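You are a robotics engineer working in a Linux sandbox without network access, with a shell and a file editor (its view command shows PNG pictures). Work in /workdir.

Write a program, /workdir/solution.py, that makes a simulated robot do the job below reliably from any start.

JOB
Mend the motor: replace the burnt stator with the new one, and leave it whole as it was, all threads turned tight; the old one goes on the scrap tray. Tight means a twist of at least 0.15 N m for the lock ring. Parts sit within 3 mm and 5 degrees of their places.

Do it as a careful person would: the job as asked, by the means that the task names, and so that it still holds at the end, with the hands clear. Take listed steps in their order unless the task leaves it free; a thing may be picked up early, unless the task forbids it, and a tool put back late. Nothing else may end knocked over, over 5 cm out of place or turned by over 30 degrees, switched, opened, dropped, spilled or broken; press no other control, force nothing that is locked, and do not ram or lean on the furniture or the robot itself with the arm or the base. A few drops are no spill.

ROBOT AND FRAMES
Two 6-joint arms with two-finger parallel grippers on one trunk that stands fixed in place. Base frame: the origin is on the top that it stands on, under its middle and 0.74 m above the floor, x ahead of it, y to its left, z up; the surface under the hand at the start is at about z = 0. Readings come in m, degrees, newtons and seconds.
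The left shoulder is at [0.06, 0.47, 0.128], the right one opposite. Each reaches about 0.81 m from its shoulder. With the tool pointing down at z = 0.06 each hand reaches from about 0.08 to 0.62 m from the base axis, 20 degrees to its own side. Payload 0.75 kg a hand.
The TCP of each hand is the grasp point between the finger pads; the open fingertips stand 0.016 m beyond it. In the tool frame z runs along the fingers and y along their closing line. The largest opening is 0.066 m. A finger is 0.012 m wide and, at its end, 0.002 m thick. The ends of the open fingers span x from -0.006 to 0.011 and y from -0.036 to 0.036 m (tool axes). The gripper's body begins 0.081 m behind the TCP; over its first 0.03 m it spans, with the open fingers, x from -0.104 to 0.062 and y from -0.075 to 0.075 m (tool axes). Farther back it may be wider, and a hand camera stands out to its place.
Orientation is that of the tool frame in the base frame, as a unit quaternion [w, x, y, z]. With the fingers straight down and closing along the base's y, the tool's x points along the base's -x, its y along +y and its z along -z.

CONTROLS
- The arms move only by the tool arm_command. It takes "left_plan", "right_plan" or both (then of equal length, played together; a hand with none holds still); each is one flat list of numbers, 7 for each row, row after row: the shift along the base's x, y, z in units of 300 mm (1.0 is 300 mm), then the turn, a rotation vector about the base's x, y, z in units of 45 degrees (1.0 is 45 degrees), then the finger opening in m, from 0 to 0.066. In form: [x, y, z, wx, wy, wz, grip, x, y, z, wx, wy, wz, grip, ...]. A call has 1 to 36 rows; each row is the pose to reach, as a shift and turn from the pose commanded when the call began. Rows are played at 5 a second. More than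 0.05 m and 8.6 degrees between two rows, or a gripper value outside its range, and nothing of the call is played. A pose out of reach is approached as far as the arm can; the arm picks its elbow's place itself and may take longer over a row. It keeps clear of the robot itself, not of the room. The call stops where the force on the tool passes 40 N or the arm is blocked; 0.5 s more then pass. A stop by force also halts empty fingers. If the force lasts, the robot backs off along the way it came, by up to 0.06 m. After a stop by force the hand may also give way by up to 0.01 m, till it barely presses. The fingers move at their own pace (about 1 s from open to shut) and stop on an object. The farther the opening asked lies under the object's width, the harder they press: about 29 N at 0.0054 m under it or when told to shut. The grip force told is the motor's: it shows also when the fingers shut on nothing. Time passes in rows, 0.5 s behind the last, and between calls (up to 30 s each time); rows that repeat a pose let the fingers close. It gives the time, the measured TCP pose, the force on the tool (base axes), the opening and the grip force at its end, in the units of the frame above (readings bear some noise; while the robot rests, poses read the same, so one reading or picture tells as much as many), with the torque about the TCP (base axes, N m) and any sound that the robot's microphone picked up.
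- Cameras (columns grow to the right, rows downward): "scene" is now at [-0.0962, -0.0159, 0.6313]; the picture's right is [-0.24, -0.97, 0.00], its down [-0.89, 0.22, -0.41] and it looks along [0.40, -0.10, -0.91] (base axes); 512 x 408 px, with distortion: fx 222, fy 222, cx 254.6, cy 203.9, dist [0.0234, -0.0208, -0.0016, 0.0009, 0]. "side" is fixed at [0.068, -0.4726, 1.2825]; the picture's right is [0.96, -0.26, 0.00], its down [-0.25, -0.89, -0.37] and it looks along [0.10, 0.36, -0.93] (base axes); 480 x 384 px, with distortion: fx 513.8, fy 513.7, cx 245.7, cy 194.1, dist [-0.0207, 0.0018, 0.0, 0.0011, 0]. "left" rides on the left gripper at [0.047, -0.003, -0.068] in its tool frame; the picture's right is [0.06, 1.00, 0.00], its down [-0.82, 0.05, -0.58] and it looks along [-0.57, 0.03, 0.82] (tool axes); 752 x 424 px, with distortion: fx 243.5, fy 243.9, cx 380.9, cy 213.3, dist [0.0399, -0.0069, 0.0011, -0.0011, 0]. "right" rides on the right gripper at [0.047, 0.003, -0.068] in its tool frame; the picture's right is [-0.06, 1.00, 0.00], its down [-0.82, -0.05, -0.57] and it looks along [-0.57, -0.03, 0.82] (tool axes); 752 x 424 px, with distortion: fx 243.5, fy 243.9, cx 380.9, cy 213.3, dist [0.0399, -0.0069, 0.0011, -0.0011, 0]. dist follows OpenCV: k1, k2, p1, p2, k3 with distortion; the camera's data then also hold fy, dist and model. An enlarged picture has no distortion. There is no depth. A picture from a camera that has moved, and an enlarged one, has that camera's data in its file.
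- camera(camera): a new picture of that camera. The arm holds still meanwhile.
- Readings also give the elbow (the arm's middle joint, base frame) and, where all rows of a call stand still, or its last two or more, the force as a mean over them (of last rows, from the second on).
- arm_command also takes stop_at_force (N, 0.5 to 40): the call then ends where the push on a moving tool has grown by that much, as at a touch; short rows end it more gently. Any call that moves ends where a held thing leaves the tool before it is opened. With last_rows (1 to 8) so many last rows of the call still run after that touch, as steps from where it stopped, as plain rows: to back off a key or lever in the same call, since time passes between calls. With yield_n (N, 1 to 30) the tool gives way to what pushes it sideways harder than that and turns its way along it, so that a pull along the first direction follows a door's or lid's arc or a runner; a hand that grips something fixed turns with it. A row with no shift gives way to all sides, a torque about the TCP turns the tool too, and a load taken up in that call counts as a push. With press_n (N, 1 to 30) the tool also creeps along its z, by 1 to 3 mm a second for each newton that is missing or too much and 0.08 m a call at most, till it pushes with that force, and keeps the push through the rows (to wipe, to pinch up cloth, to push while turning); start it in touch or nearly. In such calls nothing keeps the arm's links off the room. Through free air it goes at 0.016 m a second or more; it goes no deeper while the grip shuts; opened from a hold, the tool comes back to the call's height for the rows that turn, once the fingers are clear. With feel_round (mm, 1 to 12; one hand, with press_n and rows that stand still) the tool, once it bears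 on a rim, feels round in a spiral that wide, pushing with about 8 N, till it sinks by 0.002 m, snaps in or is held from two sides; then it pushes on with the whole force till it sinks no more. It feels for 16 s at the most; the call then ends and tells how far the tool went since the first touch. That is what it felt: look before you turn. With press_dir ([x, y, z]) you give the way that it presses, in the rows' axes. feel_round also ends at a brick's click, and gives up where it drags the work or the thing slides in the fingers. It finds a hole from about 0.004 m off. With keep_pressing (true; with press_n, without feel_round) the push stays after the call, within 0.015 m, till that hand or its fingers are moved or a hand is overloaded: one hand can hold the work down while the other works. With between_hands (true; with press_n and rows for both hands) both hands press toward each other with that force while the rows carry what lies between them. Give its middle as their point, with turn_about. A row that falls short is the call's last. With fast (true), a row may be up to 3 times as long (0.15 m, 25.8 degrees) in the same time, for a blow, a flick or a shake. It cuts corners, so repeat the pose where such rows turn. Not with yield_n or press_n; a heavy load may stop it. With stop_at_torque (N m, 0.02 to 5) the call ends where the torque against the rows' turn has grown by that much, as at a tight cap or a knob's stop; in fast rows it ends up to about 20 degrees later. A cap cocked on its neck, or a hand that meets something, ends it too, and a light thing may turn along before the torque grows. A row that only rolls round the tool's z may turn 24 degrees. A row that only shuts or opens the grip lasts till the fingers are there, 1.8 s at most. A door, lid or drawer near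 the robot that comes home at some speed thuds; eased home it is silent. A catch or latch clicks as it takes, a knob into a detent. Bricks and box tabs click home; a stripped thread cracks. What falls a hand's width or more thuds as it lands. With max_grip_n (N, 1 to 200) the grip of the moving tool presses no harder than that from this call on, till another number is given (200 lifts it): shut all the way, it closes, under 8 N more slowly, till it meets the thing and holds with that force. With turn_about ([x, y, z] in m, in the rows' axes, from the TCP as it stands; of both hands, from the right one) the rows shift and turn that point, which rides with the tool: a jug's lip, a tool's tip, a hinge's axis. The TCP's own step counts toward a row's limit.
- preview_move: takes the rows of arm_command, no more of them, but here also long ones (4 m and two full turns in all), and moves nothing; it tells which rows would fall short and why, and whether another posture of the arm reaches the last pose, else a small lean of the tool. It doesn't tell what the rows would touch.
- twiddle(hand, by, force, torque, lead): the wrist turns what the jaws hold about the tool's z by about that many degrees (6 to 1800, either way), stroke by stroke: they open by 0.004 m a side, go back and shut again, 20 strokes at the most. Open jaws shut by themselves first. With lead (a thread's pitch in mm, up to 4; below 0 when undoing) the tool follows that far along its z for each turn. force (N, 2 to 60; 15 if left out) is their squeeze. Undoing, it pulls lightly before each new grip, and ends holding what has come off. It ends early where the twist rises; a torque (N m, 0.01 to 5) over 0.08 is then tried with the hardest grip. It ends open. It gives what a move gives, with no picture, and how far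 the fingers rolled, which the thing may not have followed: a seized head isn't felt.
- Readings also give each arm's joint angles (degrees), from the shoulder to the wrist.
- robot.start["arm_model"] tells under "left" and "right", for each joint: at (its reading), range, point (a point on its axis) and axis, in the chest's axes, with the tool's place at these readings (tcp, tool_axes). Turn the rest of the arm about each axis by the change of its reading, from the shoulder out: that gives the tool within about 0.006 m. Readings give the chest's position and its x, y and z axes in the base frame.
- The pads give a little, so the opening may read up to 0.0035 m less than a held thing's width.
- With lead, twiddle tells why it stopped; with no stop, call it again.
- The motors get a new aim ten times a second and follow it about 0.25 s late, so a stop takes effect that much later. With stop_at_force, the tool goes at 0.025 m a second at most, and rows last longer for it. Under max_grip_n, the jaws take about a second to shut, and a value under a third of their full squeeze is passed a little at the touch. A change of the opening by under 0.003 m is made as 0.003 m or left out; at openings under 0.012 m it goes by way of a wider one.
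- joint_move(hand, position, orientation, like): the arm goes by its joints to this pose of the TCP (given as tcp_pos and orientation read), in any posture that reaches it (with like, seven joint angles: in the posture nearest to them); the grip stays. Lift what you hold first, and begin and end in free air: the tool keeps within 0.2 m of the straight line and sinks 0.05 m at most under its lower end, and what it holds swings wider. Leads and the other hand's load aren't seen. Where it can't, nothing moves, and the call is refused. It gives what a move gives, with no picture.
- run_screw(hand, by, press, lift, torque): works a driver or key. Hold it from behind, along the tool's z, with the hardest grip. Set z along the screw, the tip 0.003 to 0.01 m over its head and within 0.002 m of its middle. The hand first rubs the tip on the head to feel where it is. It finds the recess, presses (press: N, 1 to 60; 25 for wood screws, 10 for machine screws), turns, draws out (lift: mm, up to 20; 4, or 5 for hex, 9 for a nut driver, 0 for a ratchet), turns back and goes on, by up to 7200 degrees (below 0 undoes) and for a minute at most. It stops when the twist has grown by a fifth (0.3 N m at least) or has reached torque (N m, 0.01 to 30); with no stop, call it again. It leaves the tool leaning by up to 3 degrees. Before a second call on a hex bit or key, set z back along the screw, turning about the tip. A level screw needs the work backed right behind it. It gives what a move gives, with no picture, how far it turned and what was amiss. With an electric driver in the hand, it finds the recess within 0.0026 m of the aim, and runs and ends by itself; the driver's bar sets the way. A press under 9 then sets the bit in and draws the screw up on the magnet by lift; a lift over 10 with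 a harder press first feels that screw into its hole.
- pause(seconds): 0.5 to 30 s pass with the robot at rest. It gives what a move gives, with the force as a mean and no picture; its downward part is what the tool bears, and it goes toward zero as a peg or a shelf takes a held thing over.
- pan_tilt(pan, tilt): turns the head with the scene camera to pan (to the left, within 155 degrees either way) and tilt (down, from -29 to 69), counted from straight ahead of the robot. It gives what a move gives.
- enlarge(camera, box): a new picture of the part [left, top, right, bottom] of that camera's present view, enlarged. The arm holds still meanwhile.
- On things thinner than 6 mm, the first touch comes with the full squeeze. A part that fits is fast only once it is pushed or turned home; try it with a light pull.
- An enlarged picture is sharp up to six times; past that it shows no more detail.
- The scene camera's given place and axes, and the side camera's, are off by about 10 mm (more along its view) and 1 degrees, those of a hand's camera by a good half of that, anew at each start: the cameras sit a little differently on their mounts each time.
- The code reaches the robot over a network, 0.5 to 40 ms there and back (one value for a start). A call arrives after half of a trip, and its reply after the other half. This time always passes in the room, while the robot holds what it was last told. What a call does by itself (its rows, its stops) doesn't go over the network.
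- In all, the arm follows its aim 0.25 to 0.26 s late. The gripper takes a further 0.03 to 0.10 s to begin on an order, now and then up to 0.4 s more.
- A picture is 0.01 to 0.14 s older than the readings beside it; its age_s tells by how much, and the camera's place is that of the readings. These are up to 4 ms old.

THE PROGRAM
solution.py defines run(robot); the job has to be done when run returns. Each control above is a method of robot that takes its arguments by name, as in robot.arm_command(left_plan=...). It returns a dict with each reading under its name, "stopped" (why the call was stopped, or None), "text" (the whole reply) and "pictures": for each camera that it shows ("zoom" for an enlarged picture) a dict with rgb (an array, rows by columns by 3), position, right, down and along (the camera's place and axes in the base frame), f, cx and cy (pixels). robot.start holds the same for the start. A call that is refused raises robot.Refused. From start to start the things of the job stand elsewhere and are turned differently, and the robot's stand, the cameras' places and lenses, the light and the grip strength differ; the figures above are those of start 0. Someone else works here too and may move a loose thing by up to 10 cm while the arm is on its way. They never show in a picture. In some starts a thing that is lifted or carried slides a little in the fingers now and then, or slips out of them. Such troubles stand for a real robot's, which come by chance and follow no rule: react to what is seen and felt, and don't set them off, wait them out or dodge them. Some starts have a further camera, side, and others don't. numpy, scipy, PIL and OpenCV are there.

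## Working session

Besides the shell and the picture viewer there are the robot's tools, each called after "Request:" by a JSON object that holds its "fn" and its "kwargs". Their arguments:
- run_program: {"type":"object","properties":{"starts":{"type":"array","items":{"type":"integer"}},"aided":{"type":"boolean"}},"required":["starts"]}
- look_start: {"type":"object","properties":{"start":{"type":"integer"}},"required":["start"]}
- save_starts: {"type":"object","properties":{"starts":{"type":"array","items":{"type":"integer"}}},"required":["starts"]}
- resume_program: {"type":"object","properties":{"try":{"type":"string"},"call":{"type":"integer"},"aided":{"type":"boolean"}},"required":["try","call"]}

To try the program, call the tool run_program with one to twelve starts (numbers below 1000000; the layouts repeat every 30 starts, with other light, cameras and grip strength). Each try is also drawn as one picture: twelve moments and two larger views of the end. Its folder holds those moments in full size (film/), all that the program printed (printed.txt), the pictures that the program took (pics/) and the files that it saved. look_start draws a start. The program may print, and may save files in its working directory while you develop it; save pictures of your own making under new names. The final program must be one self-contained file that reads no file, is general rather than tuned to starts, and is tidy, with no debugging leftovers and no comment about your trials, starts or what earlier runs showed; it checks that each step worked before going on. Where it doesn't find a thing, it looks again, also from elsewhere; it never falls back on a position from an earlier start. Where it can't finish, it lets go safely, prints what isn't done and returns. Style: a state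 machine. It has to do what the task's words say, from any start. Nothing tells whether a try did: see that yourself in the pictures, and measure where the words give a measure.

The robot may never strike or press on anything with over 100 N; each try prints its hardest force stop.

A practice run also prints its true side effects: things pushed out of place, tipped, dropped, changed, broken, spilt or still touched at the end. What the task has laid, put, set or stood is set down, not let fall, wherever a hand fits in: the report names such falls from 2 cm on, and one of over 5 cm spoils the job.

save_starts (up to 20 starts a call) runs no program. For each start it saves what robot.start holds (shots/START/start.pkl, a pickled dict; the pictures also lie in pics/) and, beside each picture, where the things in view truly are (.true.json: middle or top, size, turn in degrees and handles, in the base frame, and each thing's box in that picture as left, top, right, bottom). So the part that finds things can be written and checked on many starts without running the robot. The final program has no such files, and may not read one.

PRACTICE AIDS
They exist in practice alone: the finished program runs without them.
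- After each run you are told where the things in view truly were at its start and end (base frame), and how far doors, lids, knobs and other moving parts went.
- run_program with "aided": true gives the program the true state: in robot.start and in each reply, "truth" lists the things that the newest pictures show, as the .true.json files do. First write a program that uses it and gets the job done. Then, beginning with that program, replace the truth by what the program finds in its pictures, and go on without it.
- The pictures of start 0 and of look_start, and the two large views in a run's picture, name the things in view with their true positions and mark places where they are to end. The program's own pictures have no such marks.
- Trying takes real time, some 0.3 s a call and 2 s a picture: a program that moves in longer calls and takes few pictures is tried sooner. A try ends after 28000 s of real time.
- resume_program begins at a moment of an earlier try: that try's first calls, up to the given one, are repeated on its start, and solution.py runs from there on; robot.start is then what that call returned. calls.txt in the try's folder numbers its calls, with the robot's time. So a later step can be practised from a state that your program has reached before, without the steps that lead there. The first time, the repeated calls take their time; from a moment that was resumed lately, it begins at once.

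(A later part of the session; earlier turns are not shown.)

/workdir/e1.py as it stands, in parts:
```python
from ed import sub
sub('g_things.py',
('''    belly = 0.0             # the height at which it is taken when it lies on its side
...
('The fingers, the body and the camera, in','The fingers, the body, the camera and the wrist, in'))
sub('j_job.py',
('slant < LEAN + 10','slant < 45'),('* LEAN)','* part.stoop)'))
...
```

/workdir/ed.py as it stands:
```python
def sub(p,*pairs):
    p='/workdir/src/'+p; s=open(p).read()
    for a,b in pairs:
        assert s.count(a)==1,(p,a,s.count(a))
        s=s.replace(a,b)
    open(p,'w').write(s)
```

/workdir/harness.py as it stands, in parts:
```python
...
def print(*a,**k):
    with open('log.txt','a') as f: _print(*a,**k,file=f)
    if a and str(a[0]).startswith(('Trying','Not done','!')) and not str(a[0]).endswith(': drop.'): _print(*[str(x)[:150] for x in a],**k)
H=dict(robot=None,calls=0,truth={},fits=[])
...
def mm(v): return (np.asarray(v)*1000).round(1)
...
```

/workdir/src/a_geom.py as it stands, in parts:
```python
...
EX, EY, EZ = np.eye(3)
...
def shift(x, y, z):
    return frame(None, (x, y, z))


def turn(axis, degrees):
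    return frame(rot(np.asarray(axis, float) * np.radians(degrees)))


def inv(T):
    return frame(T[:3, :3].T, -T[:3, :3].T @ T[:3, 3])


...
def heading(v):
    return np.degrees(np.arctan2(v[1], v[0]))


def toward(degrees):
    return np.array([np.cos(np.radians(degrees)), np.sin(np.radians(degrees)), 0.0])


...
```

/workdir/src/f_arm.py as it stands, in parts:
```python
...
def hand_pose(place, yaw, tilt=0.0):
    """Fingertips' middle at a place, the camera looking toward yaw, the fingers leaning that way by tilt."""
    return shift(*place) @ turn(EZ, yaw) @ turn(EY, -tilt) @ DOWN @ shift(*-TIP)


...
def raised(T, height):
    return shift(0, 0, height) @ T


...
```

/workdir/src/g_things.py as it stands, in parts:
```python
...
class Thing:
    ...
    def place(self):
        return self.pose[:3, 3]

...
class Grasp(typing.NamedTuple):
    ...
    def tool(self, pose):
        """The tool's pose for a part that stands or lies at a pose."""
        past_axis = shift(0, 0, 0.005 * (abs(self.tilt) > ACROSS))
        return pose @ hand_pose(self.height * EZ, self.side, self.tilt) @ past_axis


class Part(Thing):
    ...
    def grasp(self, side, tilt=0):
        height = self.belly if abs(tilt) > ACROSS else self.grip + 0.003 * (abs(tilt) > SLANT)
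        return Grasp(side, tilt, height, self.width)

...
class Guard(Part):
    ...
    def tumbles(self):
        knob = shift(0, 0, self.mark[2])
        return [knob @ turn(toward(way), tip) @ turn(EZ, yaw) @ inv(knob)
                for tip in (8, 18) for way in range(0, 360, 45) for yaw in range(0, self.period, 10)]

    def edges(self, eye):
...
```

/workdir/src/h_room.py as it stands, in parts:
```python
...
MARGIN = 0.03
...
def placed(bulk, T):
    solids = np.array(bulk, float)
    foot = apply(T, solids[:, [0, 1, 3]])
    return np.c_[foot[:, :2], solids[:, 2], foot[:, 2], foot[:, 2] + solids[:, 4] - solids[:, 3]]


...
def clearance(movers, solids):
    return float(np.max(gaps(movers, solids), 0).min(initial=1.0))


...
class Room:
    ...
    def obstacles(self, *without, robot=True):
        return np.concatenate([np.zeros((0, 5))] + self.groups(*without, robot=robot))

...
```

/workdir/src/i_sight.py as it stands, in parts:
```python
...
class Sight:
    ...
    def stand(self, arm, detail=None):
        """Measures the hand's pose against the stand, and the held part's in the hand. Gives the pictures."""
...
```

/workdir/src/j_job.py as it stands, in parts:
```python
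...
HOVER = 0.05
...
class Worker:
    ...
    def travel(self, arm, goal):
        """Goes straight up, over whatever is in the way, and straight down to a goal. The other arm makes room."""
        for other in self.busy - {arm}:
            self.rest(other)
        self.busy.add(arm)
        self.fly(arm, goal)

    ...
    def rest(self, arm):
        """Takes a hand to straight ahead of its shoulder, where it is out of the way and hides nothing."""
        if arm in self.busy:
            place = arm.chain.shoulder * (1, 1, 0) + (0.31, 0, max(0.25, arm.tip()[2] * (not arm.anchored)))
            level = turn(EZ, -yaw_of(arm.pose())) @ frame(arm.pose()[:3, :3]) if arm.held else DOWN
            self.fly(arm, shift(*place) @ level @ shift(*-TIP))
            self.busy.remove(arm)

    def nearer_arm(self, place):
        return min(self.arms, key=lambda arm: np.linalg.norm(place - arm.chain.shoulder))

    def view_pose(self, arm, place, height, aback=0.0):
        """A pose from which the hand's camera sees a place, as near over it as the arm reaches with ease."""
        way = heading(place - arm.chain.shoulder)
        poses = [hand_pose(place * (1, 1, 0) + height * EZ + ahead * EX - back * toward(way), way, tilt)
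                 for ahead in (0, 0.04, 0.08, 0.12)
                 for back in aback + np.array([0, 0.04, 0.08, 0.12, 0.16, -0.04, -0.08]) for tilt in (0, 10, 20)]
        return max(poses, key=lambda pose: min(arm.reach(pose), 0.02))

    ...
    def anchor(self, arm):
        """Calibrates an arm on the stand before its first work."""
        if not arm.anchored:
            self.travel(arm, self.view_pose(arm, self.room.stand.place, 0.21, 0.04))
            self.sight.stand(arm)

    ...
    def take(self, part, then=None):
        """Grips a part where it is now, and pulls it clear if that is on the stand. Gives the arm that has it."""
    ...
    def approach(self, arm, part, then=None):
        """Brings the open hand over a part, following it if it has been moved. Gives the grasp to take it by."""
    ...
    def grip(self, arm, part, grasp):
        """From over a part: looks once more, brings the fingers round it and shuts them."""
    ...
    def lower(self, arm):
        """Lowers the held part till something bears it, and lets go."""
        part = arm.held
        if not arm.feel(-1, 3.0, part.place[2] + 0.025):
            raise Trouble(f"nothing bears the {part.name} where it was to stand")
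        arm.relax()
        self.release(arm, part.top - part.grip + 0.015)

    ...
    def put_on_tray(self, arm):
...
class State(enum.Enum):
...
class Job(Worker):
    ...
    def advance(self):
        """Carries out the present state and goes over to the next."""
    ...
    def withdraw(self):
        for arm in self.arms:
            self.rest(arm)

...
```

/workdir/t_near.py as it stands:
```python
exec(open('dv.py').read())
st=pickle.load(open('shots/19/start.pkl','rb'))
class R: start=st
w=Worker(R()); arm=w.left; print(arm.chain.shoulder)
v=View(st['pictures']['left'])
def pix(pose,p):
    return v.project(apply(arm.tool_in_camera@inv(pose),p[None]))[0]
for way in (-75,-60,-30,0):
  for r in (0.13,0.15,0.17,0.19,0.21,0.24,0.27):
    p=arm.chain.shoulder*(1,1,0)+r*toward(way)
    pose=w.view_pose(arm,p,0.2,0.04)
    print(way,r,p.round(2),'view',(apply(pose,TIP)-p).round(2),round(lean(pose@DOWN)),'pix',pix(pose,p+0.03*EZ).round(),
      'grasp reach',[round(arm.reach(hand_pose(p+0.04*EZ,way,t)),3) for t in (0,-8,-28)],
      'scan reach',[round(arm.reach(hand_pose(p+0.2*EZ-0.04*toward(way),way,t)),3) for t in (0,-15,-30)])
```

```bash
cd /workdir && cat > t_e.py <<'EOF'
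from ed import sub
sub('j_job.py',('''        poses = [hand_pose(place * (1, 1, 0) + height * EZ + ahead * EX - back * toward(way), way, tilt)
                 for ahead in (0, 0.04, 0.08, 0.12)
                 for back in aback + np.array([0, 0.04, 0.08, 0.12, 0.16, -0.04, -0.08]) for tilt in (0, 10, 20)]
''','''        offsets = [height * EZ + ahead * EX - back * toward(way) for ahead in (0, 0.04, 0.08, 0.12)
                   for back in aback + np.array([0, 0.04, 0.08, 0.12, 0.16, -0.04, -0.08])]
        poses = [hand_pose(place * (1, 1, 0) + offset, way, tilt - np.degrees(max(0, offset @ toward(way)) / height))
                 for offset in offsets for tilt in (0, 10, 20)]
'''),
('''        """A pose from which the hand's camera sees a place, as near over it as the arm reaches with ease."""
''','''        """A pose from which the hand's camera sees a place, as near over it as the arm reaches with ease.

        A hand that has to stay beyond the place leans back toward it.
        """
'''))
sub('g_things.py',('''        return [knob @ turn(toward(way), tip) @ turn(EZ, yaw) @ inv(knob)
                for tip in (8, 18) for way in range(0, 360, 45) for yaw in range(0, self.period, 10)]
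''','''        return [knob @ turn(toward(way), tip) @ turn(EZ, self.yaw + yaw) @ inv(knob)
                for tip in (8, 18) for way in range(0, 360, 45) for yaw in range(-40, 41, 10)]
'''))
EOF
python3 t_e.py; awk 'length>120' src/*.py; python3 t_near.py | cut -d'g' -f1; cat dev.sh; cat harness.py; cat x_push.py x_reach.py
```

```text
[0.0599 0.4701 0.1282]
-75 0.13 [0.09 0.34 0.  ] view [ 0.09 -0.04  0.2 ] 17 pix [301.  82.] 
-75 0.15 [0.1  0.33 0.  ] view [ 0.05 -0.04  0.2 ] 14 pix [341.  86.] 
-75 0.17 [0.1  0.31 0.  ] view [ 0.05 -0.04  0.2 ] 14 pix [341.  86.] 
-75 0.19 [0.11 0.29 0.  ] view [ 0.05 -0.04  0.2 ] 14 pix [341.  86.] 
-75 0.21 [0.11 0.27 0.  ] view [ 0.05 -0.04  0.2 ] 14 pix [341.  86.] 
-75 0.24 [0.12 0.24 0.  ] view [0.04 0.   0.2 ] 3 pix [340.  93.] 
-75 0.27 [0.13 0.21 0.  ] view [0.03 0.04 0.2 ] 0 pix [341. 127.] 
-60 0.13 [0.12 0.36 0.  ] view [ 0.06 -0.03  0.2 ] 17 pix [346.  85.] 
-60 0.15 [0.13 0.34 0.  ] view [ 0.06 -0.03  0.2 ] 17 pix [346.  85.] 
-60 0.17 [0.14 0.32 0.  ] view [ 0.02 -0.03  0.2 ] 11 pix [381.  91.] 
-60 0.19 [0.15 0.31 0.  ] view [ 0.02 -0.03  0.2 ] 11 pix [381.  91.] 
-60 0.21 [0.16 0.29 0.  ] view [ 0.02 -0.03  0.2 ] 11 pix [381.  91.] 
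-60 0.24 [0.18 0.26 0.  ] view [0.  0.  0.2] 0 pix [381.  98.] 
-60 0.27 [0.19 0.24 0.  ] view [0.  0.  0.2] 0 pix [381.  98.] 
-30 0.13 [0.17 0.41 0.  ] view [ 0.07 -0.02  0.2 ] 21 pix [361.  85.] 
-30 0.15 [0.19 0.4  0.  ] view [ 0.07 -0.02  0.2 ] 21 pix [361.  85.] 
-30 0.17 [0.21 0.39 0.  ] view [ 0.03 -0.02  0.2 ] 11 pix [381.  91.] 
-30 0.19 [0.22 0.38 0.  ] view [ 0.03 -0.02  0.2 ] 11 pix [381.  91.] 
-30 0.21 [0.24 0.37 0.  ] view [ 0.03 -0.02  0.2 ] 11 pix [381.  91.] 
-30 0.24 [0.27 0.35 0.  ] view [0.  0.  0.2] 0 pix [381.  98.] 
-30 0.27 [0.29 0.34 0.  ] view [0.  0.  0.2] 0 pix [381.  98.] 
0 0.13 [0.19 0.47 0.  ] view [0.08 0.   0.2 ] 23 pix [382.  86.] 
0 0.15 [0.21 0.47 0.  ] view [0.08 0.   0.2 ] 23 pix [382.  86.] 
0 0.17 [0.23 0.47 0.  ] view [0.04 0.   0.2 ] 11 pix [381.  91.] 
0 0.19 [0.25 0.47 0.  ] view [0.04 0.   0.2 ] 11 pix [381.  91.] 
0 0.21 [0.27 0.47 0.  ] view [0.04 0.   0.2 ] 11 pix [381.  91.] 
0 0.24 [0.3  0.47 0.  ] view [0.  0.  0.2] 0 pix [381.  98.] 
0 0.27 [0.33 0.47 0.  ] view [0.  0.  0.2] 0 pix [381.  98.] 
#!/bin/bash
# usage: dev.sh STOP MAXTRY [RUN CALL] [extra files]
cd /workdir; R=None; [ -n "$3" ] && [ "$3" != "-" ] && R="('$3',$4)"
(cat src/*.py harness.py "${@:5}"; echo "STOP='$1'; MAXTRY=$2; RESUME=$R") > solution.py; python3 -m py_compile solution.py


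# ================= development harness
import pickle, io, time, glob, os, traceback
np.set_printoptions(precision=4, suppress=True, linewidth=200)
_print=print
def print(*a,**k):
    with open('log.txt','a') as f: _print(*a,**k,file=f)
    if a and str(a[0]).startswith(('Trying','Not done','!')) and not str(a[0]).endswith(': drop.'): _print(*[str(x)[:150] for x in a],**k)
H=dict(robot=None,calls=0,truth={},fits=[])
class Counting:
    def __init__(s,robot): s.r=robot; s.start=robot.start; s.Refused=robot.Refused
    def __getattr__(s,name):
        def f(**kw):
            H['calls']+=1; r=getattr(s.r,name)(**kw)
            if isinstance(r.get('truth'),list):
                for t in r['truth']:
                    if 'centre' in t: H['truth'][t['name']]=t
            if 'time' in r: H['t']=r['time']
            for l in r.get('text','').split('\n'):
                if l.startswith(('heard','stopped')) or 'out of reach' in l: print(f"      [{H['calls']}] {l[:200]} {r.get('heard')!r}")
            return r
        return f
class Pk(pickle.Pickler):
    def persistent_id(s,o):
        if o is H['robot']: return 'robot'
        if isinstance(o,type) and globals().get(o.__name__) is o: return o.__name__
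class Unpk(pickle.Unpickler):
    def persistent_load(s,p): return H['robot'] if p=='robot' else globals()[p]
def keep(job,tag):
    tr=job.trouble; job.trouble=None
    Pk(open(f"job_{H['calls']}_{tag}.pkl",'wb')).dump((job,tr and (str(tr),getattr(tr,'thing',None)))); job.trouble=tr
def mm(v): return (np.asarray(v)*1000).round(1)
def brief(a):
    T=a.pose(); s=f"{a.name[0]} tip={mm(a.tip())} roll={a.roll(T):.0f} lean={np.degrees(rotvec(turn(EZ,-yaw_of(T))@T@inv(DOWN)))[:2].round(1)} F={a.force} w={a.opening}"
    if a.held: s+=f' part={mm(a.held.place)} lean {lean(a.held.pose):.1f} yaw {a.held.yaw:.1f}'
    return s
def spy(cls,name,after,before=None):
    orig=getattr(cls,name)
    def f(*a,**k):
        pre=before(*a,**k) if before else None
        H['fits']=[] if cls is Sight and (name!='hold' or len(a)<3) else H['fits']
        r=orig(*a,**k); s=after(pre,r,*a,**k)
        if s: print(f"  [{H['calls']}] {name}: {s}")
        return r
    setattr(cls,name,f)
_refine=refine
def refine(views,model,*a,**k):
    f=_refine(views,model,*a,**k); H['fits'].append(f); f.of=type(getattr(model,'__self__',None)).__name__; H['views']=views; return f
def shares(): return f"{max([f.share() for f in H['fits'][-3:]],default=0):.2f}/{len(H['fits'])} shown {H['fits'][-1].shown if H['fits'] else 0:.2f}"
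REC=[]
def rec(tag,eye,thing,pre):
    if H.get('record') and 'views' in H:
        REC.append(dict(tag=tag,call=H['calls'],hand=eye.name,thing=type(thing).__name__,pre=pre,pose=thing.pose,cam=eye.camera(),tic=getattr(eye,'tool_in_camera',None),opening=getattr(eye,'opening',0),
            room={type(t).__name__:t.pose for t in H['job'].room.things()}))
        pickle.dump(REC,open('rec.pkl','wb'))
def ty():
    T=H['truth']; r=H['job'].room
    return f" <true {wrap(T['new stator']['yaw']-T['thrust stand']['yaw'],30):.0f} bel {wrap(r.new.yaw-r.stand.yaw,30):.0f}>" if 'new stator' in T and 'thrust stand' in T and r.new.pose is not None and H['job'].step.name in('FIT_STATOR','TIGHTEN') else ''
def th(t): return f'{t.name} '+('-' if t.pose is None else f'{mm(t.place)} yaw {t.yaw:.1f}')+ty()
def cp(t): return None if t.pose is None else t.pose.copy()
def mv(p,t): return '' if p is None else f'moved {mm(t.place-p[:3,3])}'
spy(Sight,'search',lambda p,r,s,eye,v,t,*a,**k:(rec('search',eye,t,p),f'{eye.name} {bool(r)} {shares()} {th(t)} {mv(p,t)}')[1],lambda s,eye,v,t,*a,**k:cp(t))
spy(Sight,'locate',lambda p,r,s,a,t,*x:(rec('locate',a,t,p),f'{r} {shares()} {th(t)} {mv(p,t)}')[1],lambda s,a,t,*x:cp(t))
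spy(Sight,'fingers',lambda p,r,s,a:f'{a.name} {r.share():.2f} {mm(difference(r.pose,p)[:3])}',lambda s,a:a.tool_in_camera)
spy(Sight,'stand',lambda p,r,s,a,*x:(rec('stand',a,s.room.stand,p),f"{[f for f in H['fits'] if f.of=='Stand'][-1].share():.2f}/{len(H['fits'])} corr {mm(difference(a.pose(),p)[:3])} {np.degrees(difference(a.pose(),p)[3:]).round(1)} {th(s.room.stand)}")[1],lambda s,a,*x:a.pose())
spy(Sight,'hold',lambda p,r,s,a,*x:None if x and len(x[0])<2 and H['fits'][-1].share()>.7 else (rec('hold',a,a.held,p),f"{H['fits'][-1].share():.2f} {mm(difference(a.hold,p)[:3])} {np.degrees(difference(a.hold,p)[3:]).round(1)} {brief(a)}")[1],lambda s,a,*x:a.hold)
spy(Worker,'fly',lambda p,r,s,a,g:f'miss {mm(a.miss(g)[:3])} '+brief(a))
spy(Worker,'grip',lambda p,r,s,a,part,g:f'{g.side:.0f} tilt {g.tilt} w {g.width} hold {mm(apply(a.hold,part.grip*EZ)-TIP)} '+brief(a))
spy(Worker,'release',lambda p,r,s,a,h:p,lambda s,a,h:brief(a))
def trace(a): H['trace'].append(f"{a.held.place[2]*1000:.1f}:{a.force[2]:.0f}" if a.held else '')
_play=Arm.play
def play(a,*x,**k):
    r=_play(a,*x,**k)
    if H.get('mode')=='feel' and a.held: H['trace'].append(f"{a.held.place[2]*1000:.1f}:{a.force[2]:.0f}")
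    if H.get('mode')=='settle': H['trace'].append(f"\n       miss {mm(a.miss(*H['target'])[:3])} lag {np.degrees(a.aim-a.joints).round(2)} moved {np.degrees(a.joints-a.before).round(2)} slack {np.degrees(a.slack).round(2)} F={a.force}")
    if H.get('mode')=='enter' and a.held: e=mm(a.held.place-H['job'].room.stand.place-a.held.entry*EZ); H['trace'].append(f"({e[0]},{e[1]},{e[2]}){a.force[2]:.0f}")
    return r
Arm.play=play
def begin(m):
    def f(*a,**k): H['mode']=m; H['trace']=[]
    return f
def end(p,r,*a,**k): H['mode']=None; return f'{r} '+' '.join(H['trace'])
def bs(a,target,point=TIP,**k): H['mode']='settle'; H['target']=(target,point); H['trace']=[f'miss {mm(a.miss(target,point)[:3])}']
def es(p,r,a,*x,**k):
    H['mode']=None; m=a.miss(*H['target'])
    return None if r or np.linalg.norm(m[:3])<(H.get('settle') or .003) else ' '.join(H['trace'])
spy(Arm,'settle',es,bs)
spy(Arm,'feel',end,begin('feel')); spy(Worker,'enter',end,begin('enter'))
_twist=Worker.twist
def twist(s,a,start,angles,l):
    r=_twist(s,a,start,angles,l); print(f"{angles[-1]:.0f}:{a.torque[2]:.2f}/{r*1000:.1f}",end=' '); return r
Worker.twist=twist
def run(robot):
    R=H['robot']=Counting(robot); H['record']=True
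    if RESUME:
        job,tr=Unpk(open(glob.glob(f'/workdir/runs/{RESUME[0]}/job_{RESUME[1]}_*.pkl')[0],'rb')).load(); H['calls']=RESUME[1]
        for a in job.arms: a.snapped=False; a.__dict__.setdefault('span',a.held.width if a.held else 0)
        for p in job.room.parts: p.__dict__.setdefault('missed',[])
        for a in job.arms: a.chain.range[0]=np.radians([-SWING,SWING]); a.chain.range[2,0]=np.radians(STRETCH)
        if tr: job.trouble=Lost(tr[1]) if tr[1] else Trouble(tr[0])
    else: job=Job(R)
    H['job']=job; t0=time.time()
    if 'custom' in globals(): return custom(job)
    while job.state is not State.END and job.state.name!=STOP and job.attempts<MAXTRY and H['calls']<2500:
        print(f"== {job.state.name} call {H['calls']} t={H.get('t')} real {time.time()-t0:.0f}s cpu {time.process_time():.0f}s"); job.advance(); keep(job,job.state.name)
    print(f"!== {job.state.name} call {H['calls']} t={H.get('t')} real {time.time()-t0:.0f}s cpu {time.process_time():.0f}s")
    for t in job.room.things(): print('  believed',th(t))
if hasattr(Sight,'perched'): spy(Sight,'perched',lambda p,r,s,a,t,*x:(rec('perched',a,t,p),f'{r} {shares()} {th(t)} lean {lean(t.pose):.0f}')[1],lambda s,a,t,*x:cp(t))
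def custom(job):
    for k in range(8):
        try:
            arm=job.take(job.room.guard,job.room.best_seat); job.mount(arm); r='ok'
        except Trouble as t:
            r=str(t)[-40:]; job.trouble=t; job.recover()
        print('!',k,r,H['trace'][-6:])
def custom(job):
    R=H['robot']
    for arm in job.arms[::-1]:
        s=-np.sign(arm.chain.shoulder[1]); here=arm.chain.pose(arm.joints)
        for z in (0.01,0.17):
          print('!',arm.name,z)
          for way in (-100,-80,-60,60,70,78,84,90,100,110,125) if arm.name=='right' else (-80,78,90,100):
            out=''; why=set()
            for r in np.arange(0.12,0.5,0.04):
                T=hand_pose(arm.chain.shoulder*(1,1,0)+r*toward(s*way)+z*EZ,s*way)
                mid=hand_pose(arm.chain.shoulder*(1,1,0)+0.28*toward(s*way)+0.17*EZ,s*way)
                rows=[]
                for P in (mid,T):
                    m=difference(P,here); rows+=[*(m[:3]/.3),*(np.degrees(m[3:])/45),.066]
                t=R.preview_move(**{arm.name+'_plan':[float(x) for x in rows]})['text']
                print(arm.name,z,way,round(r,2),t[:300].replace('\n',' | '))
```

```bash
cd /workdir && cat > x_near.py <<'EOF'
def shove(job,part,radius):
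    arm=job.nearer_arm(part.place); foot=arm.chain.shoulder*(1,1,0); way=heading(part.place-foot)
    job.anchor(arm); job.approach(arm,part)
    g=part.grasp(way-part.yaw,-28)
    job.travel(arm,g.tool(part.pose)@shift(0,0,-HOVER)); job.grip(arm,part,g)
    way=np.clip(way,-62,62)
    for w in (way,)+tuple(-np.sign(foot[1])*np.arange(60,0,-10)):
        pose=shift(*foot+radius*toward(w))@turn(EZ,part.yaw+w-heading(part.place-foot))
        if clearance(placed(part.bulk,pose),job.room.obstacles(part))>0.012: break
    job.travel(arm,raised(pose,MARGIN)@inv(arm.hold)); job.lower(arm); job.rest(arm)
    print('! put',part.name,mm(pose[:3,3]),'r',radius,'way',round(w))
    part.pose=shift(*0.09*toward(w))@pose
def custom(job):
    while job.state is not State.RING_OFF and job.attempts<3: job.advance()
    k=int(abs(job.room.stand.place[0])*1e4)%3
    shove(job,job.room.rotor,(0.16,0.17,0.18)[k])
    job.state=job.step=State.ROTOR_ON
    while job.state is not State.GUARD_ON and job.attempts<4:
        print(f"== {job.state.name} call {H['calls']} t={H.get('t')}"); job.advance()
    print('! rotor:',job.state.name,H['calls'],H.get('t'))
    shove(job,job.room.new,(0.15,0.16,0.17)[k])
    job.scrap_stator=lambda: job.put_on_tray(job.take(job.room.new,job.room.best_drop))
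    job.state=job.step=State.SCRAP_STATOR; job.attempts=0
    while job.state is not State.FIT_STATOR and job.attempts<4:
        print(f"== {job.state.name} call {H['calls']} t={H.get('t')}"); job.advance()
    print('! stator:',job.state.name,H['calls'],H.get('t')); job.withdraw()
EOF
./dev.sh END 4 - - x_near.py
```

```text
(no output)
```

Request:
{"fn": "run_program", "kwargs": {"starts": [14,16,21,22], "aided": true}}

```text
start 14: the program ran to its end; ended at 517 s after 393 calls; force stops 0; side effects: none; picture: runs/081_start14/film.png
truly, at the start (base frame, m): thrust stand middle [0.263, 0.073, 0.043], turned -122.0 degrees; new stator middle [0.337, 0.332, 0.012], turned -109.0 degrees; propeller rotor middle [0.263, 0.073, 0.087], turned -122.0 degrees; wire guard middle [0.263, 0.073, 0.085], turned -122.0 degrees; scrap tray top [0.38, -0.225, 0.004], turned -102.0 degrees; scrap tray middle [0.38, -0.225, 0.014], turned -102.0 degrees; spares tray middle [0.337, 0.332, 0.007], turned -109.0 degrees; motor leaflet middle [0.542, 0.094, 0.133], turned -95.0 degrees
truly, at the end (base frame, m): thrust stand middle [0.263, 0.073, 0.043], turned -122.0 degrees; new stator middle [0.351, -0.145, 0.008], turned -179.0 degrees; propeller rotor middle [0.263, 0.073, 0.087], turned -122.0 degrees; wire guard middle [0.023, 0.258, 0.073], turned 154.0 degrees; scrap tray top [0.38, -0.228, 0.004], turned -101.0 degrees; spares tray middle [0.337, 0.332, 0.007], turned -109.0 degrees; scrap tray middle [0.38, -0.228, 0.014], turned -101.0 degrees
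! put rotor [226.2 505.5   0. ] r 0.17 way 12
Trying to push the rotor on: the rotor isn't seen where it was expected.
! rotor: GUARD_ON 228 253.9
! put new stator [204.8 401.7   0. ] r 0.16 way -25
Trying to put the burnt stator on the scrap tray: the new stator isn't seen where it was expected.
Trying to put the burnt stator on the scrap tray: the new stator isn't seen where it was expected.
! stator: FIT_STATOR 390 505.7

start 16: the program ran to its end; ended at 445 s after 337 calls; force stops 4, the hardest at 46 N; side effects: none; picture: runs/081_start16/film.png
truly, at the start (base frame, m): thrust stand middle [0.202, 0.023, 0.043], turned -115.0 degrees; new stator middle [0.24, 0.258, 0.012], turned -98.0 degrees; lock ring middle [0.202, 0.023, 0.08], turned -115.0 degrees; propeller rotor middle [0.202, 0.023, 0.087], turned -115.0 degrees; wire guard middle [0.202, 0.023, 0.085], turned -115.0 degrees; scrap tray top [0.168, -0.249, 0.004], turned -122.0 degrees; motor leaflet middle [0.464, 0.005, 0.133], turned -88.0 degrees; spares tray middle [0.24, 0.258, 0.007], turned -98.0 degrees; scrap tray middle [0.168, -0.249, 0.014], turned -122.0 degrees
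truly, at the end (base frame, m): thrust stand middle [0.202, 0.023, 0.043], turned -115.0 degrees; new stator middle [0.133, 0.221, 0.008], turned -41.0 degrees; lock ring middle [0.202, 0.023, 0.08], turned -115.0 degrees; propeller rotor middle [0.202, 0.023, 0.087], turned -115.0 degrees; wire guard middle [0.439, 0.439, 0.073], turned -47.0 degrees; scrap tray top [0.168, -0.249, 0.004], turned -122.0 degrees; spares tray middle [0.24, 0.258, 0.007], turned -98.0 degrees; scrap tray middle [0.168, -0.249, 0.014], turned -122.0 degrees
! put rotor [227.3 440.5   0. ] r 0.17 way -10
! rotor: GUARD_ON 212 246.0
! put new stator [170.4 354.3   0. ] r 0.16 way -46
Trying to put the burnt stator on the scrap tray: the right arm was stopped: stopped in row 3 (right hand): the force on the tool passed its limit at 
Trying to put the burnt stator on the scrap tray: the right arm was stopped: stopped in row 4 (right hand): the force on the tool passed its limit at 
Trying to put the burnt stator on the scrap tray: the right arm was stopped: stopped in row 4 (right hand): the force on the tool passed its limit at 
Trying to put the burnt stator on the scrap tray: the right arm was stopped: stopped in row 6 (right hand): the force on the tool passed its limit at 
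! stator: RECOVER 333 428.2

start 21: the program ran to its end; ended at 481 s after 363 calls; force stops 0; side effects: none; picture: runs/081_start21/film.png
truly, at the start (base frame, m): thrust stand middle [0.213, -0.042, 0.043], turned -77.0 degrees; new stator middle [0.177, 0.199, 0.012], turned -111.0 degrees; propeller rotor middle [0.213, -0.042, 0.087], turned -77.0 degrees; wire guard middle [0.213, -0.042, 0.085], turned -77.0 degrees; scrap tray top [0.267, -0.258, 0.004], turned -76.0 degrees; motor leaflet middle [0.463, -0.049, 0.133], turned -93.0 degrees; scrap tray middle [0.267, -0.258, 0.014], turned -76.0 degrees; spares tray middle [0.177, 0.199, 0.007], turned -111.0 degrees
truly, at the end (base frame, m): thrust stand middle [0.213, -0.042, 0.043], turned -77.0 degrees; new stator middle [0.249, -0.177, 0.008], turned -162.0 degrees; propeller rotor middle [0.213, -0.042, 0.087], turned 112.0 degrees; wire guard middle [0.416, -0.467, 0.073], turned -134.0 degrees; scrap tray top [0.267, -0.258, 0.004], turned -76.0 degrees; scrap tray middle [0.267, -0.258, 0.014], turned -76.0 degrees; spares tray middle [0.177, 0.199, 0.007], turned -111.0 degrees
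! put rotor [ 217.5 -442.2    0. ] r 0.16 way 10
! rotor: GUARD_ON 215 256.8
! put new stator [130.3 337.6   0. ] r 0.15 way -62
Trying to put the burnt stator on the scrap tray: the new stator isn't seen where it was expected.
! stator: FIT_STATOR 360 468.9

start 22: the program ran to its end; ended at 603 s after 473 calls; force stops 0; side effects: none; picture: runs/081_start22/film.png
truly, at the start (base frame, m): thrust stand middle [0.295, 0.033, 0.043], turned -124.0 degrees; new stator middle [0.324, 0.279, 0.012], turned -115.0 degrees; lock ring middle [0.295, 0.033, 0.08], turned -124.0 degrees; propeller rotor middle [0.295, 0.033, 0.087], turned -124.0 degrees; wire guard middle [0.295, 0.033, 0.085], turned -124.0 degrees; burnt stator middle [0.295, 0.033, 0.069], turned -124.0 degrees; scrap tray top [0.369, -0.23, 0.004], turned -91.0 degrees; scrap tray middle [0.369, -0.23, 0.014], turned -91.0 degrees; spares tray middle [0.324, 0.279, 0.007], turned -115.0 degrees; motor leaflet middle [0.578, 0.147, 0.133], turned -97.0 degrees
truly, at the end (base frame, m): thrust stand middle [0.295, 0.033, 0.043], turned -124.0 degrees; new stator middle [0.369, -0.231, 0.012], turned -136.0 degrees; propeller rotor middle [0.295, 0.033, 0.087], turned -124.0 degrees; wire guard middle [0.424, 0.503, 0.073], turned -40.0 degrees; scrap tray top [0.369, -0.23, 0.004], turned -91.0 degrees; spares tray middle [0.324, 0.279, 0.007], turned -115.0 degrees; scrap tray middle [0.369, -0.23, 0.014], turned -91.0 degrees; motor leaflet middle [0.578, 0.147, 0.133], turned -97.0 degrees
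! put rotor [237.  438.5   0. ] r 0.18 way -10
Trying to push the rotor on: the rotor isn't seen where it was expected.
Trying to push the rotor on: the rotor isn't seen where it was expected.
! rotor: GUARD_ON 284 343.1
! put new stator [197.1 369.7   0. ] r 0.17 way -36
Trying to put the burnt stator on the scrap tray: the fingers don't get round the new stator.
! stator: FIT_STATOR 471 597.5
```

```bash
cd /workdir && grep -v "^  \[[0-9]*\] \(feel\|enter\|release\)" runs/081_start21/log.txt | sed -n '/put rotor/,$p' | cut -c1-210 | head -70
```

```text
! put rotor [ 217.5 -442.2    0. ] r 0.16 way 10
== ROTOR_ON call 124 t=158.7
  [127] fly: miss [ 2.3  0.8 -0.9] r tip=[ 288.7 -409.5   92.6] roll=-89 lean=[ -0.1 -28. ] F=[-0.6  0.   3.1] w=0.0656
  [129] search: right True 0.81/90 shown 0.46 rotor [ 187.4 -457.2   -3.2] yaw 64.6 moved [-118.7  -30.6   -3.2]
  [133] fly: miss [ 3.1  2.1 -1.2] r tip=[ 196.6 -433.4   86.4] roll=27 lean=[-0.1 34.8] F=[1.1 0.2 2. ] w=0.0656
  [135] search: right True 0.76/6 shown 1.00 rotor [ 191.  -456.3   -3.7] yaw 63.7 moved [ 3.6  0.9 -0.5]
  [139] locate: True 0.83/1 shown 1.00 rotor [ 191.  -455.5   -2. ] yaw 64.1 moved [-0.1  0.8  1.7]
  [141] grip: 0 tilt -35 w 0.018 hold [-1.6 -0.3  1.6] r tip=[ 190.5 -455.7   44.7] roll=30 lean=[-0.1 35.2] F=[-0.7 -0.3  3.6] w=0.0167 part=[ 191.  -455.5   -2. ] lean 0.0 yaw 64.1
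  [144] fly: miss [ 0.4  0.1 -0.1] r tip=[ 151.7 -184.5   76.9] roll=-44 lean=[-0.2 35.3] F=[-0.6  0.5  2.5] w=0.0167 part=[ 152.1 -184.9   30.1] lean 0.2 yaw 11.4
  [146] hold: 0.89 [0.8 0.2 1.3] [-0.5  1.6 -0.3] r tip=[ 151.7 -184.5   76.9] roll=-44 lean=[-0.2 35.3] F=[-0.6  0.5  2.5] w=0.0167 part=[ 150.7 -185.    29.5] lean 1.8 yaw 11.4
  [160] locate: True 0.79/1 shown 1.00 rotor [ 154.9 -185.    -0.6] yaw 12.2 moved [ 1.2 -0.3 -0.2]
  [163] fly: miss [ 0.7 -1.3 -5.8] r tip=[ 154.2 -183.8   99.7] roll=30 lean=[-0.2 -0. ] F=[0.8 5.5 0.7] w=0.066
  [165] search: right True 0.85/6 shown 1.00 rotor [ 153.6 -182.7   -0.2] yaw 12.0 moved [-1.3  2.3  0.4]
  [169] locate: True 0.87/1 shown 1.00 rotor [ 153.3 -183.    -0.3] yaw 12.1 moved [-0.2 -0.3 -0.1]
  [171] grip: 90 tilt 0 w 0.018 hold [ 0.  -0.7 -0.6] r tip=[ 152.7 -183.1   43.6] roll=30 lean=[-0.2 -0.1] F=[2.3 1.3 6.6] w=0.0167 part=[ 153.3 -183.    -0.3] lean 0.0 yaw 12.1
  [174] fly: miss [-0.3 -1.8 -0.5] r tip=[197.4 -41.1 149.4] roll=-60 lean=[-0.1 -0.4] F=[2.9 7.8 1.7] w=0.0167 part=[197.6 -41.6 105.5] lean 0.3 yaw -78.0
  [176] hold: 0.88 [-0.2 -0.   0.5] [ 0.1 -0.6 -0. ] r tip=[197.4 -41.1 149.4] roll=-60 lean=[-0.1 -0.4] F=[2.9 7.8 1.7] w=0.0167 part=[197.4 -41.3 103.3] lean 0.9 yaw -78.0
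  [176] stand: 0.84/6 corr [0.3 0.4 0.1] [-0.1  0.1 -0. ] thrust stand [197.2 -43.6   0. ] yaw 12.5
  [180] hold: 0.94 [-0.1  0.  -0.4] [ 0.1 -0.2 -0. ] r tip=[198.6 -44.  136.3] roll=-59 lean=[0.3 0.4] F=[4.2 8.8 0.9] w=0.0167 part=[197.9 -44.1  91.6] lean 0.2 yaw -77.9
  [180] stand: 0.84/6 corr [-0.3 -0.1  0. ] [ 0.1 -0.1 -0. ] thrust stand [197.2 -43.6   0. ] yaw 12.5
  [185] hold: 0.92 [-0.   0.  -0.3] [ 0.1 -0.1  0. ] r tip=[197.4 -43.1 129.6] roll=-59 lean=[-0.1  0.7] F=[-0.8 -4.   0.2] w=0.0167 part=[196.5 -43.6  84.9] lean 0.5 yaw -77.7
  [185] stand: 0.83/6 corr [ 0.1 -0.3 -0.1] [-0.  -0.   0.1] thrust stand [197.2 -43.6   0. ] yaw 12.5
      [210] heard: snap 'snap'
  [215] stand: 0.85/2 corr [-0.1  0.1 -0. ] [0.1 0.  0.1] thrust stand [197.2 -43.6   0. ] yaw 12.5
  [215] locate: True 0.92/1 shown 1.00 rotor [197.2 -43.6  60.2] yaw -69.0 moved [0.  0.  0.2]
! rotor: GUARD_ON 215 256.8
  [218] fly: miss [-2.5  2.2 -6.7] r tip=[ 372.4 -472.2  256.7] roll=1 lean=[0.4 0. ] F=[-4.9  0.1 -3.1] w=0.0316
  [220] fly: miss [ 0.1 -1.1  2.3] l tip=[226.7  -3.8 207.7] roll=-4 lean=[-0.  -9.2] F=[-1.1  2.7 -3.4] w=0.066
  [221] stand: 0.94/11 corr [-13.7  -4.2  -0.8] [ 1.  -4.3  1.1] thrust stand [197.2 -43.6   0. ] yaw 12.5
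  [224] fly: miss [-0.7 -0.5  0.2] l tip=[165.6 199.3  54.8] roll=-14 lean=[-0.1  0. ] F=[ 0.8 -0.5  3. ] w=0.066
  [226] search: left True 0.92/6 shown 1.00 new stator [160.4 197.5   5.7] yaw 8.2 moved [-4.5 -1.3  5.7]
  [228] fly: miss [-0.   0.2 -0.9] l tip=[168.9 175.4  58.8] roll=1 lean=[-0.  27.8] F=[ 1.4 -1.5  3.5] w=0.066
  [232] locate: True 0.95/1 shown 1.00 new stator [160.2 197.1   5. ] yaw 8.0 moved [-0.2 -0.4 -0.8]
  [238] grip: -77 tilt -28 w 0.0305 hold [-1.2 -0.3  3.2] l tip=[160.7 196.8  13.4] roll=1 lean=[ 0.3 28. ] F=[ 0.4 -1.9  1.1] w=0.0289 part=[160.2 197.1   5. ] lean 0.0 yaw 8.0
  [241] fly: miss [ 1.4 -1.3  0. ] l tip=[129.4 338.6  38.4] roll=0 lean=[ 0.2 28.1] F=[ 1.4 -0.6  1.5] w=0.0289 part=[128.9 338.9  30. ] lean 0.1 yaw 15.4
  [262] fly: miss [-4.1 -1.1  3.4] l tip=[374.  471.1 246.6] roll=-0 lean=[-0.3  0.6] F=[-6.7  0.1 -3.7] w=0.0439
! put new stator [130.3 337.6   0. ] r 0.15 way -62
== SCRAP_STATOR call 262 t=318.7
  [266] fly: miss [-16.9  11.8  10.9] r tip=[182.4 218.5  38.1] roll=1 lean=[  5.  -36.1] F=[ 4.6 16.9 -1.5] w=0.0656
  [268] search: right False 0.48/90 shown 0.63 new stator [172.6 258.1   0. ] yaw 15.9 moved [0. 0. 0.]
Trying to put the burnt stator on the scrap tray: the new stator isn't seen where it was expected.
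== RECOVER call 268 t=336.6
  [275] fly: miss [ -3.6   0.9 -19.7] r tip=[ 373.5 -470.9  269.7] roll=0 lean=[ 0.3 -1.8] F=[ 6.1 -0.8  3.7] w=0.0656
  [277] fly: miss [-0.7 -0.4  1.5] l tip=[173.3 258.5 198.5] roll=0 lean=[-0.1  0.2] F=[ 0.2 -0.4  2.2] w=0.0439
  [278] search: left False 0.00/0 shown 0.00 new stator [172.6 258.1   0. ] yaw 15.9 moved [0. 0. 0.]
  [280] fly: miss [-2.8 -2.5  2.4] l tip=[372.7 472.5 247.6] roll=-1 lean=[-0.1  0.4] F=[-4.2 -0.4 -3. ] w=0.0439
  [283] search: scene True 0.80/6 shown 1.00 new stator [131.6 338.2   1.1] yaw 15.1 moved [-41.   80.1   1.1]
  [285] fly: miss [0.  0.1 0.9] l tip=[150.7 303.  199.1] roll=0 lean=[ 0.2 11.9] F=[ 0.2 -0.8  2.6] w=0.0439
  [287] search: left True 0.88/6 shown 1.00 new stator [127.5 337.3   2.5] yaw 15.2 moved [-4.1 -0.9  1.4]
== SCRAP_STATOR call 287 t=375.2
  [290] fly: miss [-0.6  0.  -0.2] l tip=[134.3 314.6  54.9] roll=-6 lean=[-0.  27.8] F=[ 0.6 -1.5  2.9] w=0.066
  [292] search: left True 0.96/6 shown 1.00 new stator [127.  337.9   0.5] yaw 15.5 moved [-0.5  0.6 -2. ]
  [296] locate: True 0.95/1 shown 1.00 new stator [127.2 338.1   0.6] yaw 15.3 moved [0.2 0.1 0.1]
  [299] grip: 270 tilt -28 w 0.0305 hold [-1.9  0.7  2.2] l tip=[126.3 338.5   8.5] roll=-7 lean=[-0.4 28.2] F=[ 2.3 -2.8  3.6] w=0.0296 part=[127.2 338.1   0.6] lean 0.0 yaw 15.3
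  [301] fly: miss [ 1.  -2.   3.2] l tip=[343.4 378.8  34.7] roll=-1 lean=[-0.7 28.5] F=[-6.8  2.1  0. ] w=0.0296 part=[344.1 379.3  26.8] lean 0.4 yaw 71.0
  [303] hold: 0.96 [ 0.2 -0.8  0.4] [0.4 0.2 0.2] l tip=[343.4 378.8  34.7] roll=-1 lean=[-0.7 28.5] F=[-6.8  2.1  0. ] w=0.0296 part=[343.6 378.6  26.5] lean 0.9 yaw 71.0
  [316] locate: True 0.96/1 shown 1.00 new stator [346.4 375.4   0.3] yaw 71.3 moved [ 0.1 -0.2 -0. ]
  [319] fly: miss [-1.4  0.7 -4.6] l tip=[347.8 374.7  59.9] roll=-0 lean=[-0.3 -0. ] F=[ 5.6 -2.3 -0.5] w=0.0656
  [321] search: left True 0.95/6 shown 1.00 new stator [346.3 375.6   0.9] yaw 71.4 moved [-0.1  0.2  0.6]
  [325] locate: True 0.91/1 shown 1.00 new stator [346.2 375.9   0.8] yaw 72.0 moved [-0.   0.3 -0.1]
  [327] grip: 270 tilt 0 w 0.0305 hold [ 0.4 -0.3  0.4] l tip=[346.7 376.1   6.2] roll=-1 lean=[0.4 0.1] F=[0.4 0.5 4. ] w=0.0299 part=[346.2 375.9   0.8] lean 0.0 yaw 72.0
  [331] fly: miss [-1.1  0.8 -1. ] l tip=[201.5 -76.3 131. ] roll=0 lean=[  0.1 -19.9] F=[ 2.7 -8.2  1.6] w=0.0299 part=[201.5 -77.8 125.7] lean 20.0 yaw 15.5
  [333] search: left True 1.00/33 shown 0.44 scrap tray [ 256.7 -271.4   -0. ] yaw 13.7 moved [  9.  -11.9  -0. ]
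  [336] fly: miss [  31.9 -101.3  -13.8] l tip=[ 224.7 -170.6   83.2] roll=-57 lean=[ 23.4 -13. ] F=[ 0.9 -0.8  2. ] w=0.0299 part=[ 225.4 -172.5   78.1] lean 26.5 yaw -42.4
  [338] hold: 0.83 [0.2 0.1 0.4] [ 0.6 -0.6 -0. ] l tip=[ 224.7 -170.6   83.2] roll=-57 lean=[ 23.4 -13. ] F=[ 0.9 -0.8  2. ] w=0.0299 part=[ 225.6 -172.6   77.8] lean 26.2 yaw -42.5
  [360] locate: True 0.88/7 shown 1.00 new stator [ 233.  -177.5    2. ] yaw -42.9 moved [ 3.1 -4.  -7.7]
! stator: FIT_STATOR 360 468.9
  [363] fly: miss [ -4.4  -4.2 -14.7] l tip=[374.3 474.2 264.7] roll=0 lean=[ 1.4 -0.7] F=[ 4.4 -0.2  1.1] w=0.0449
```

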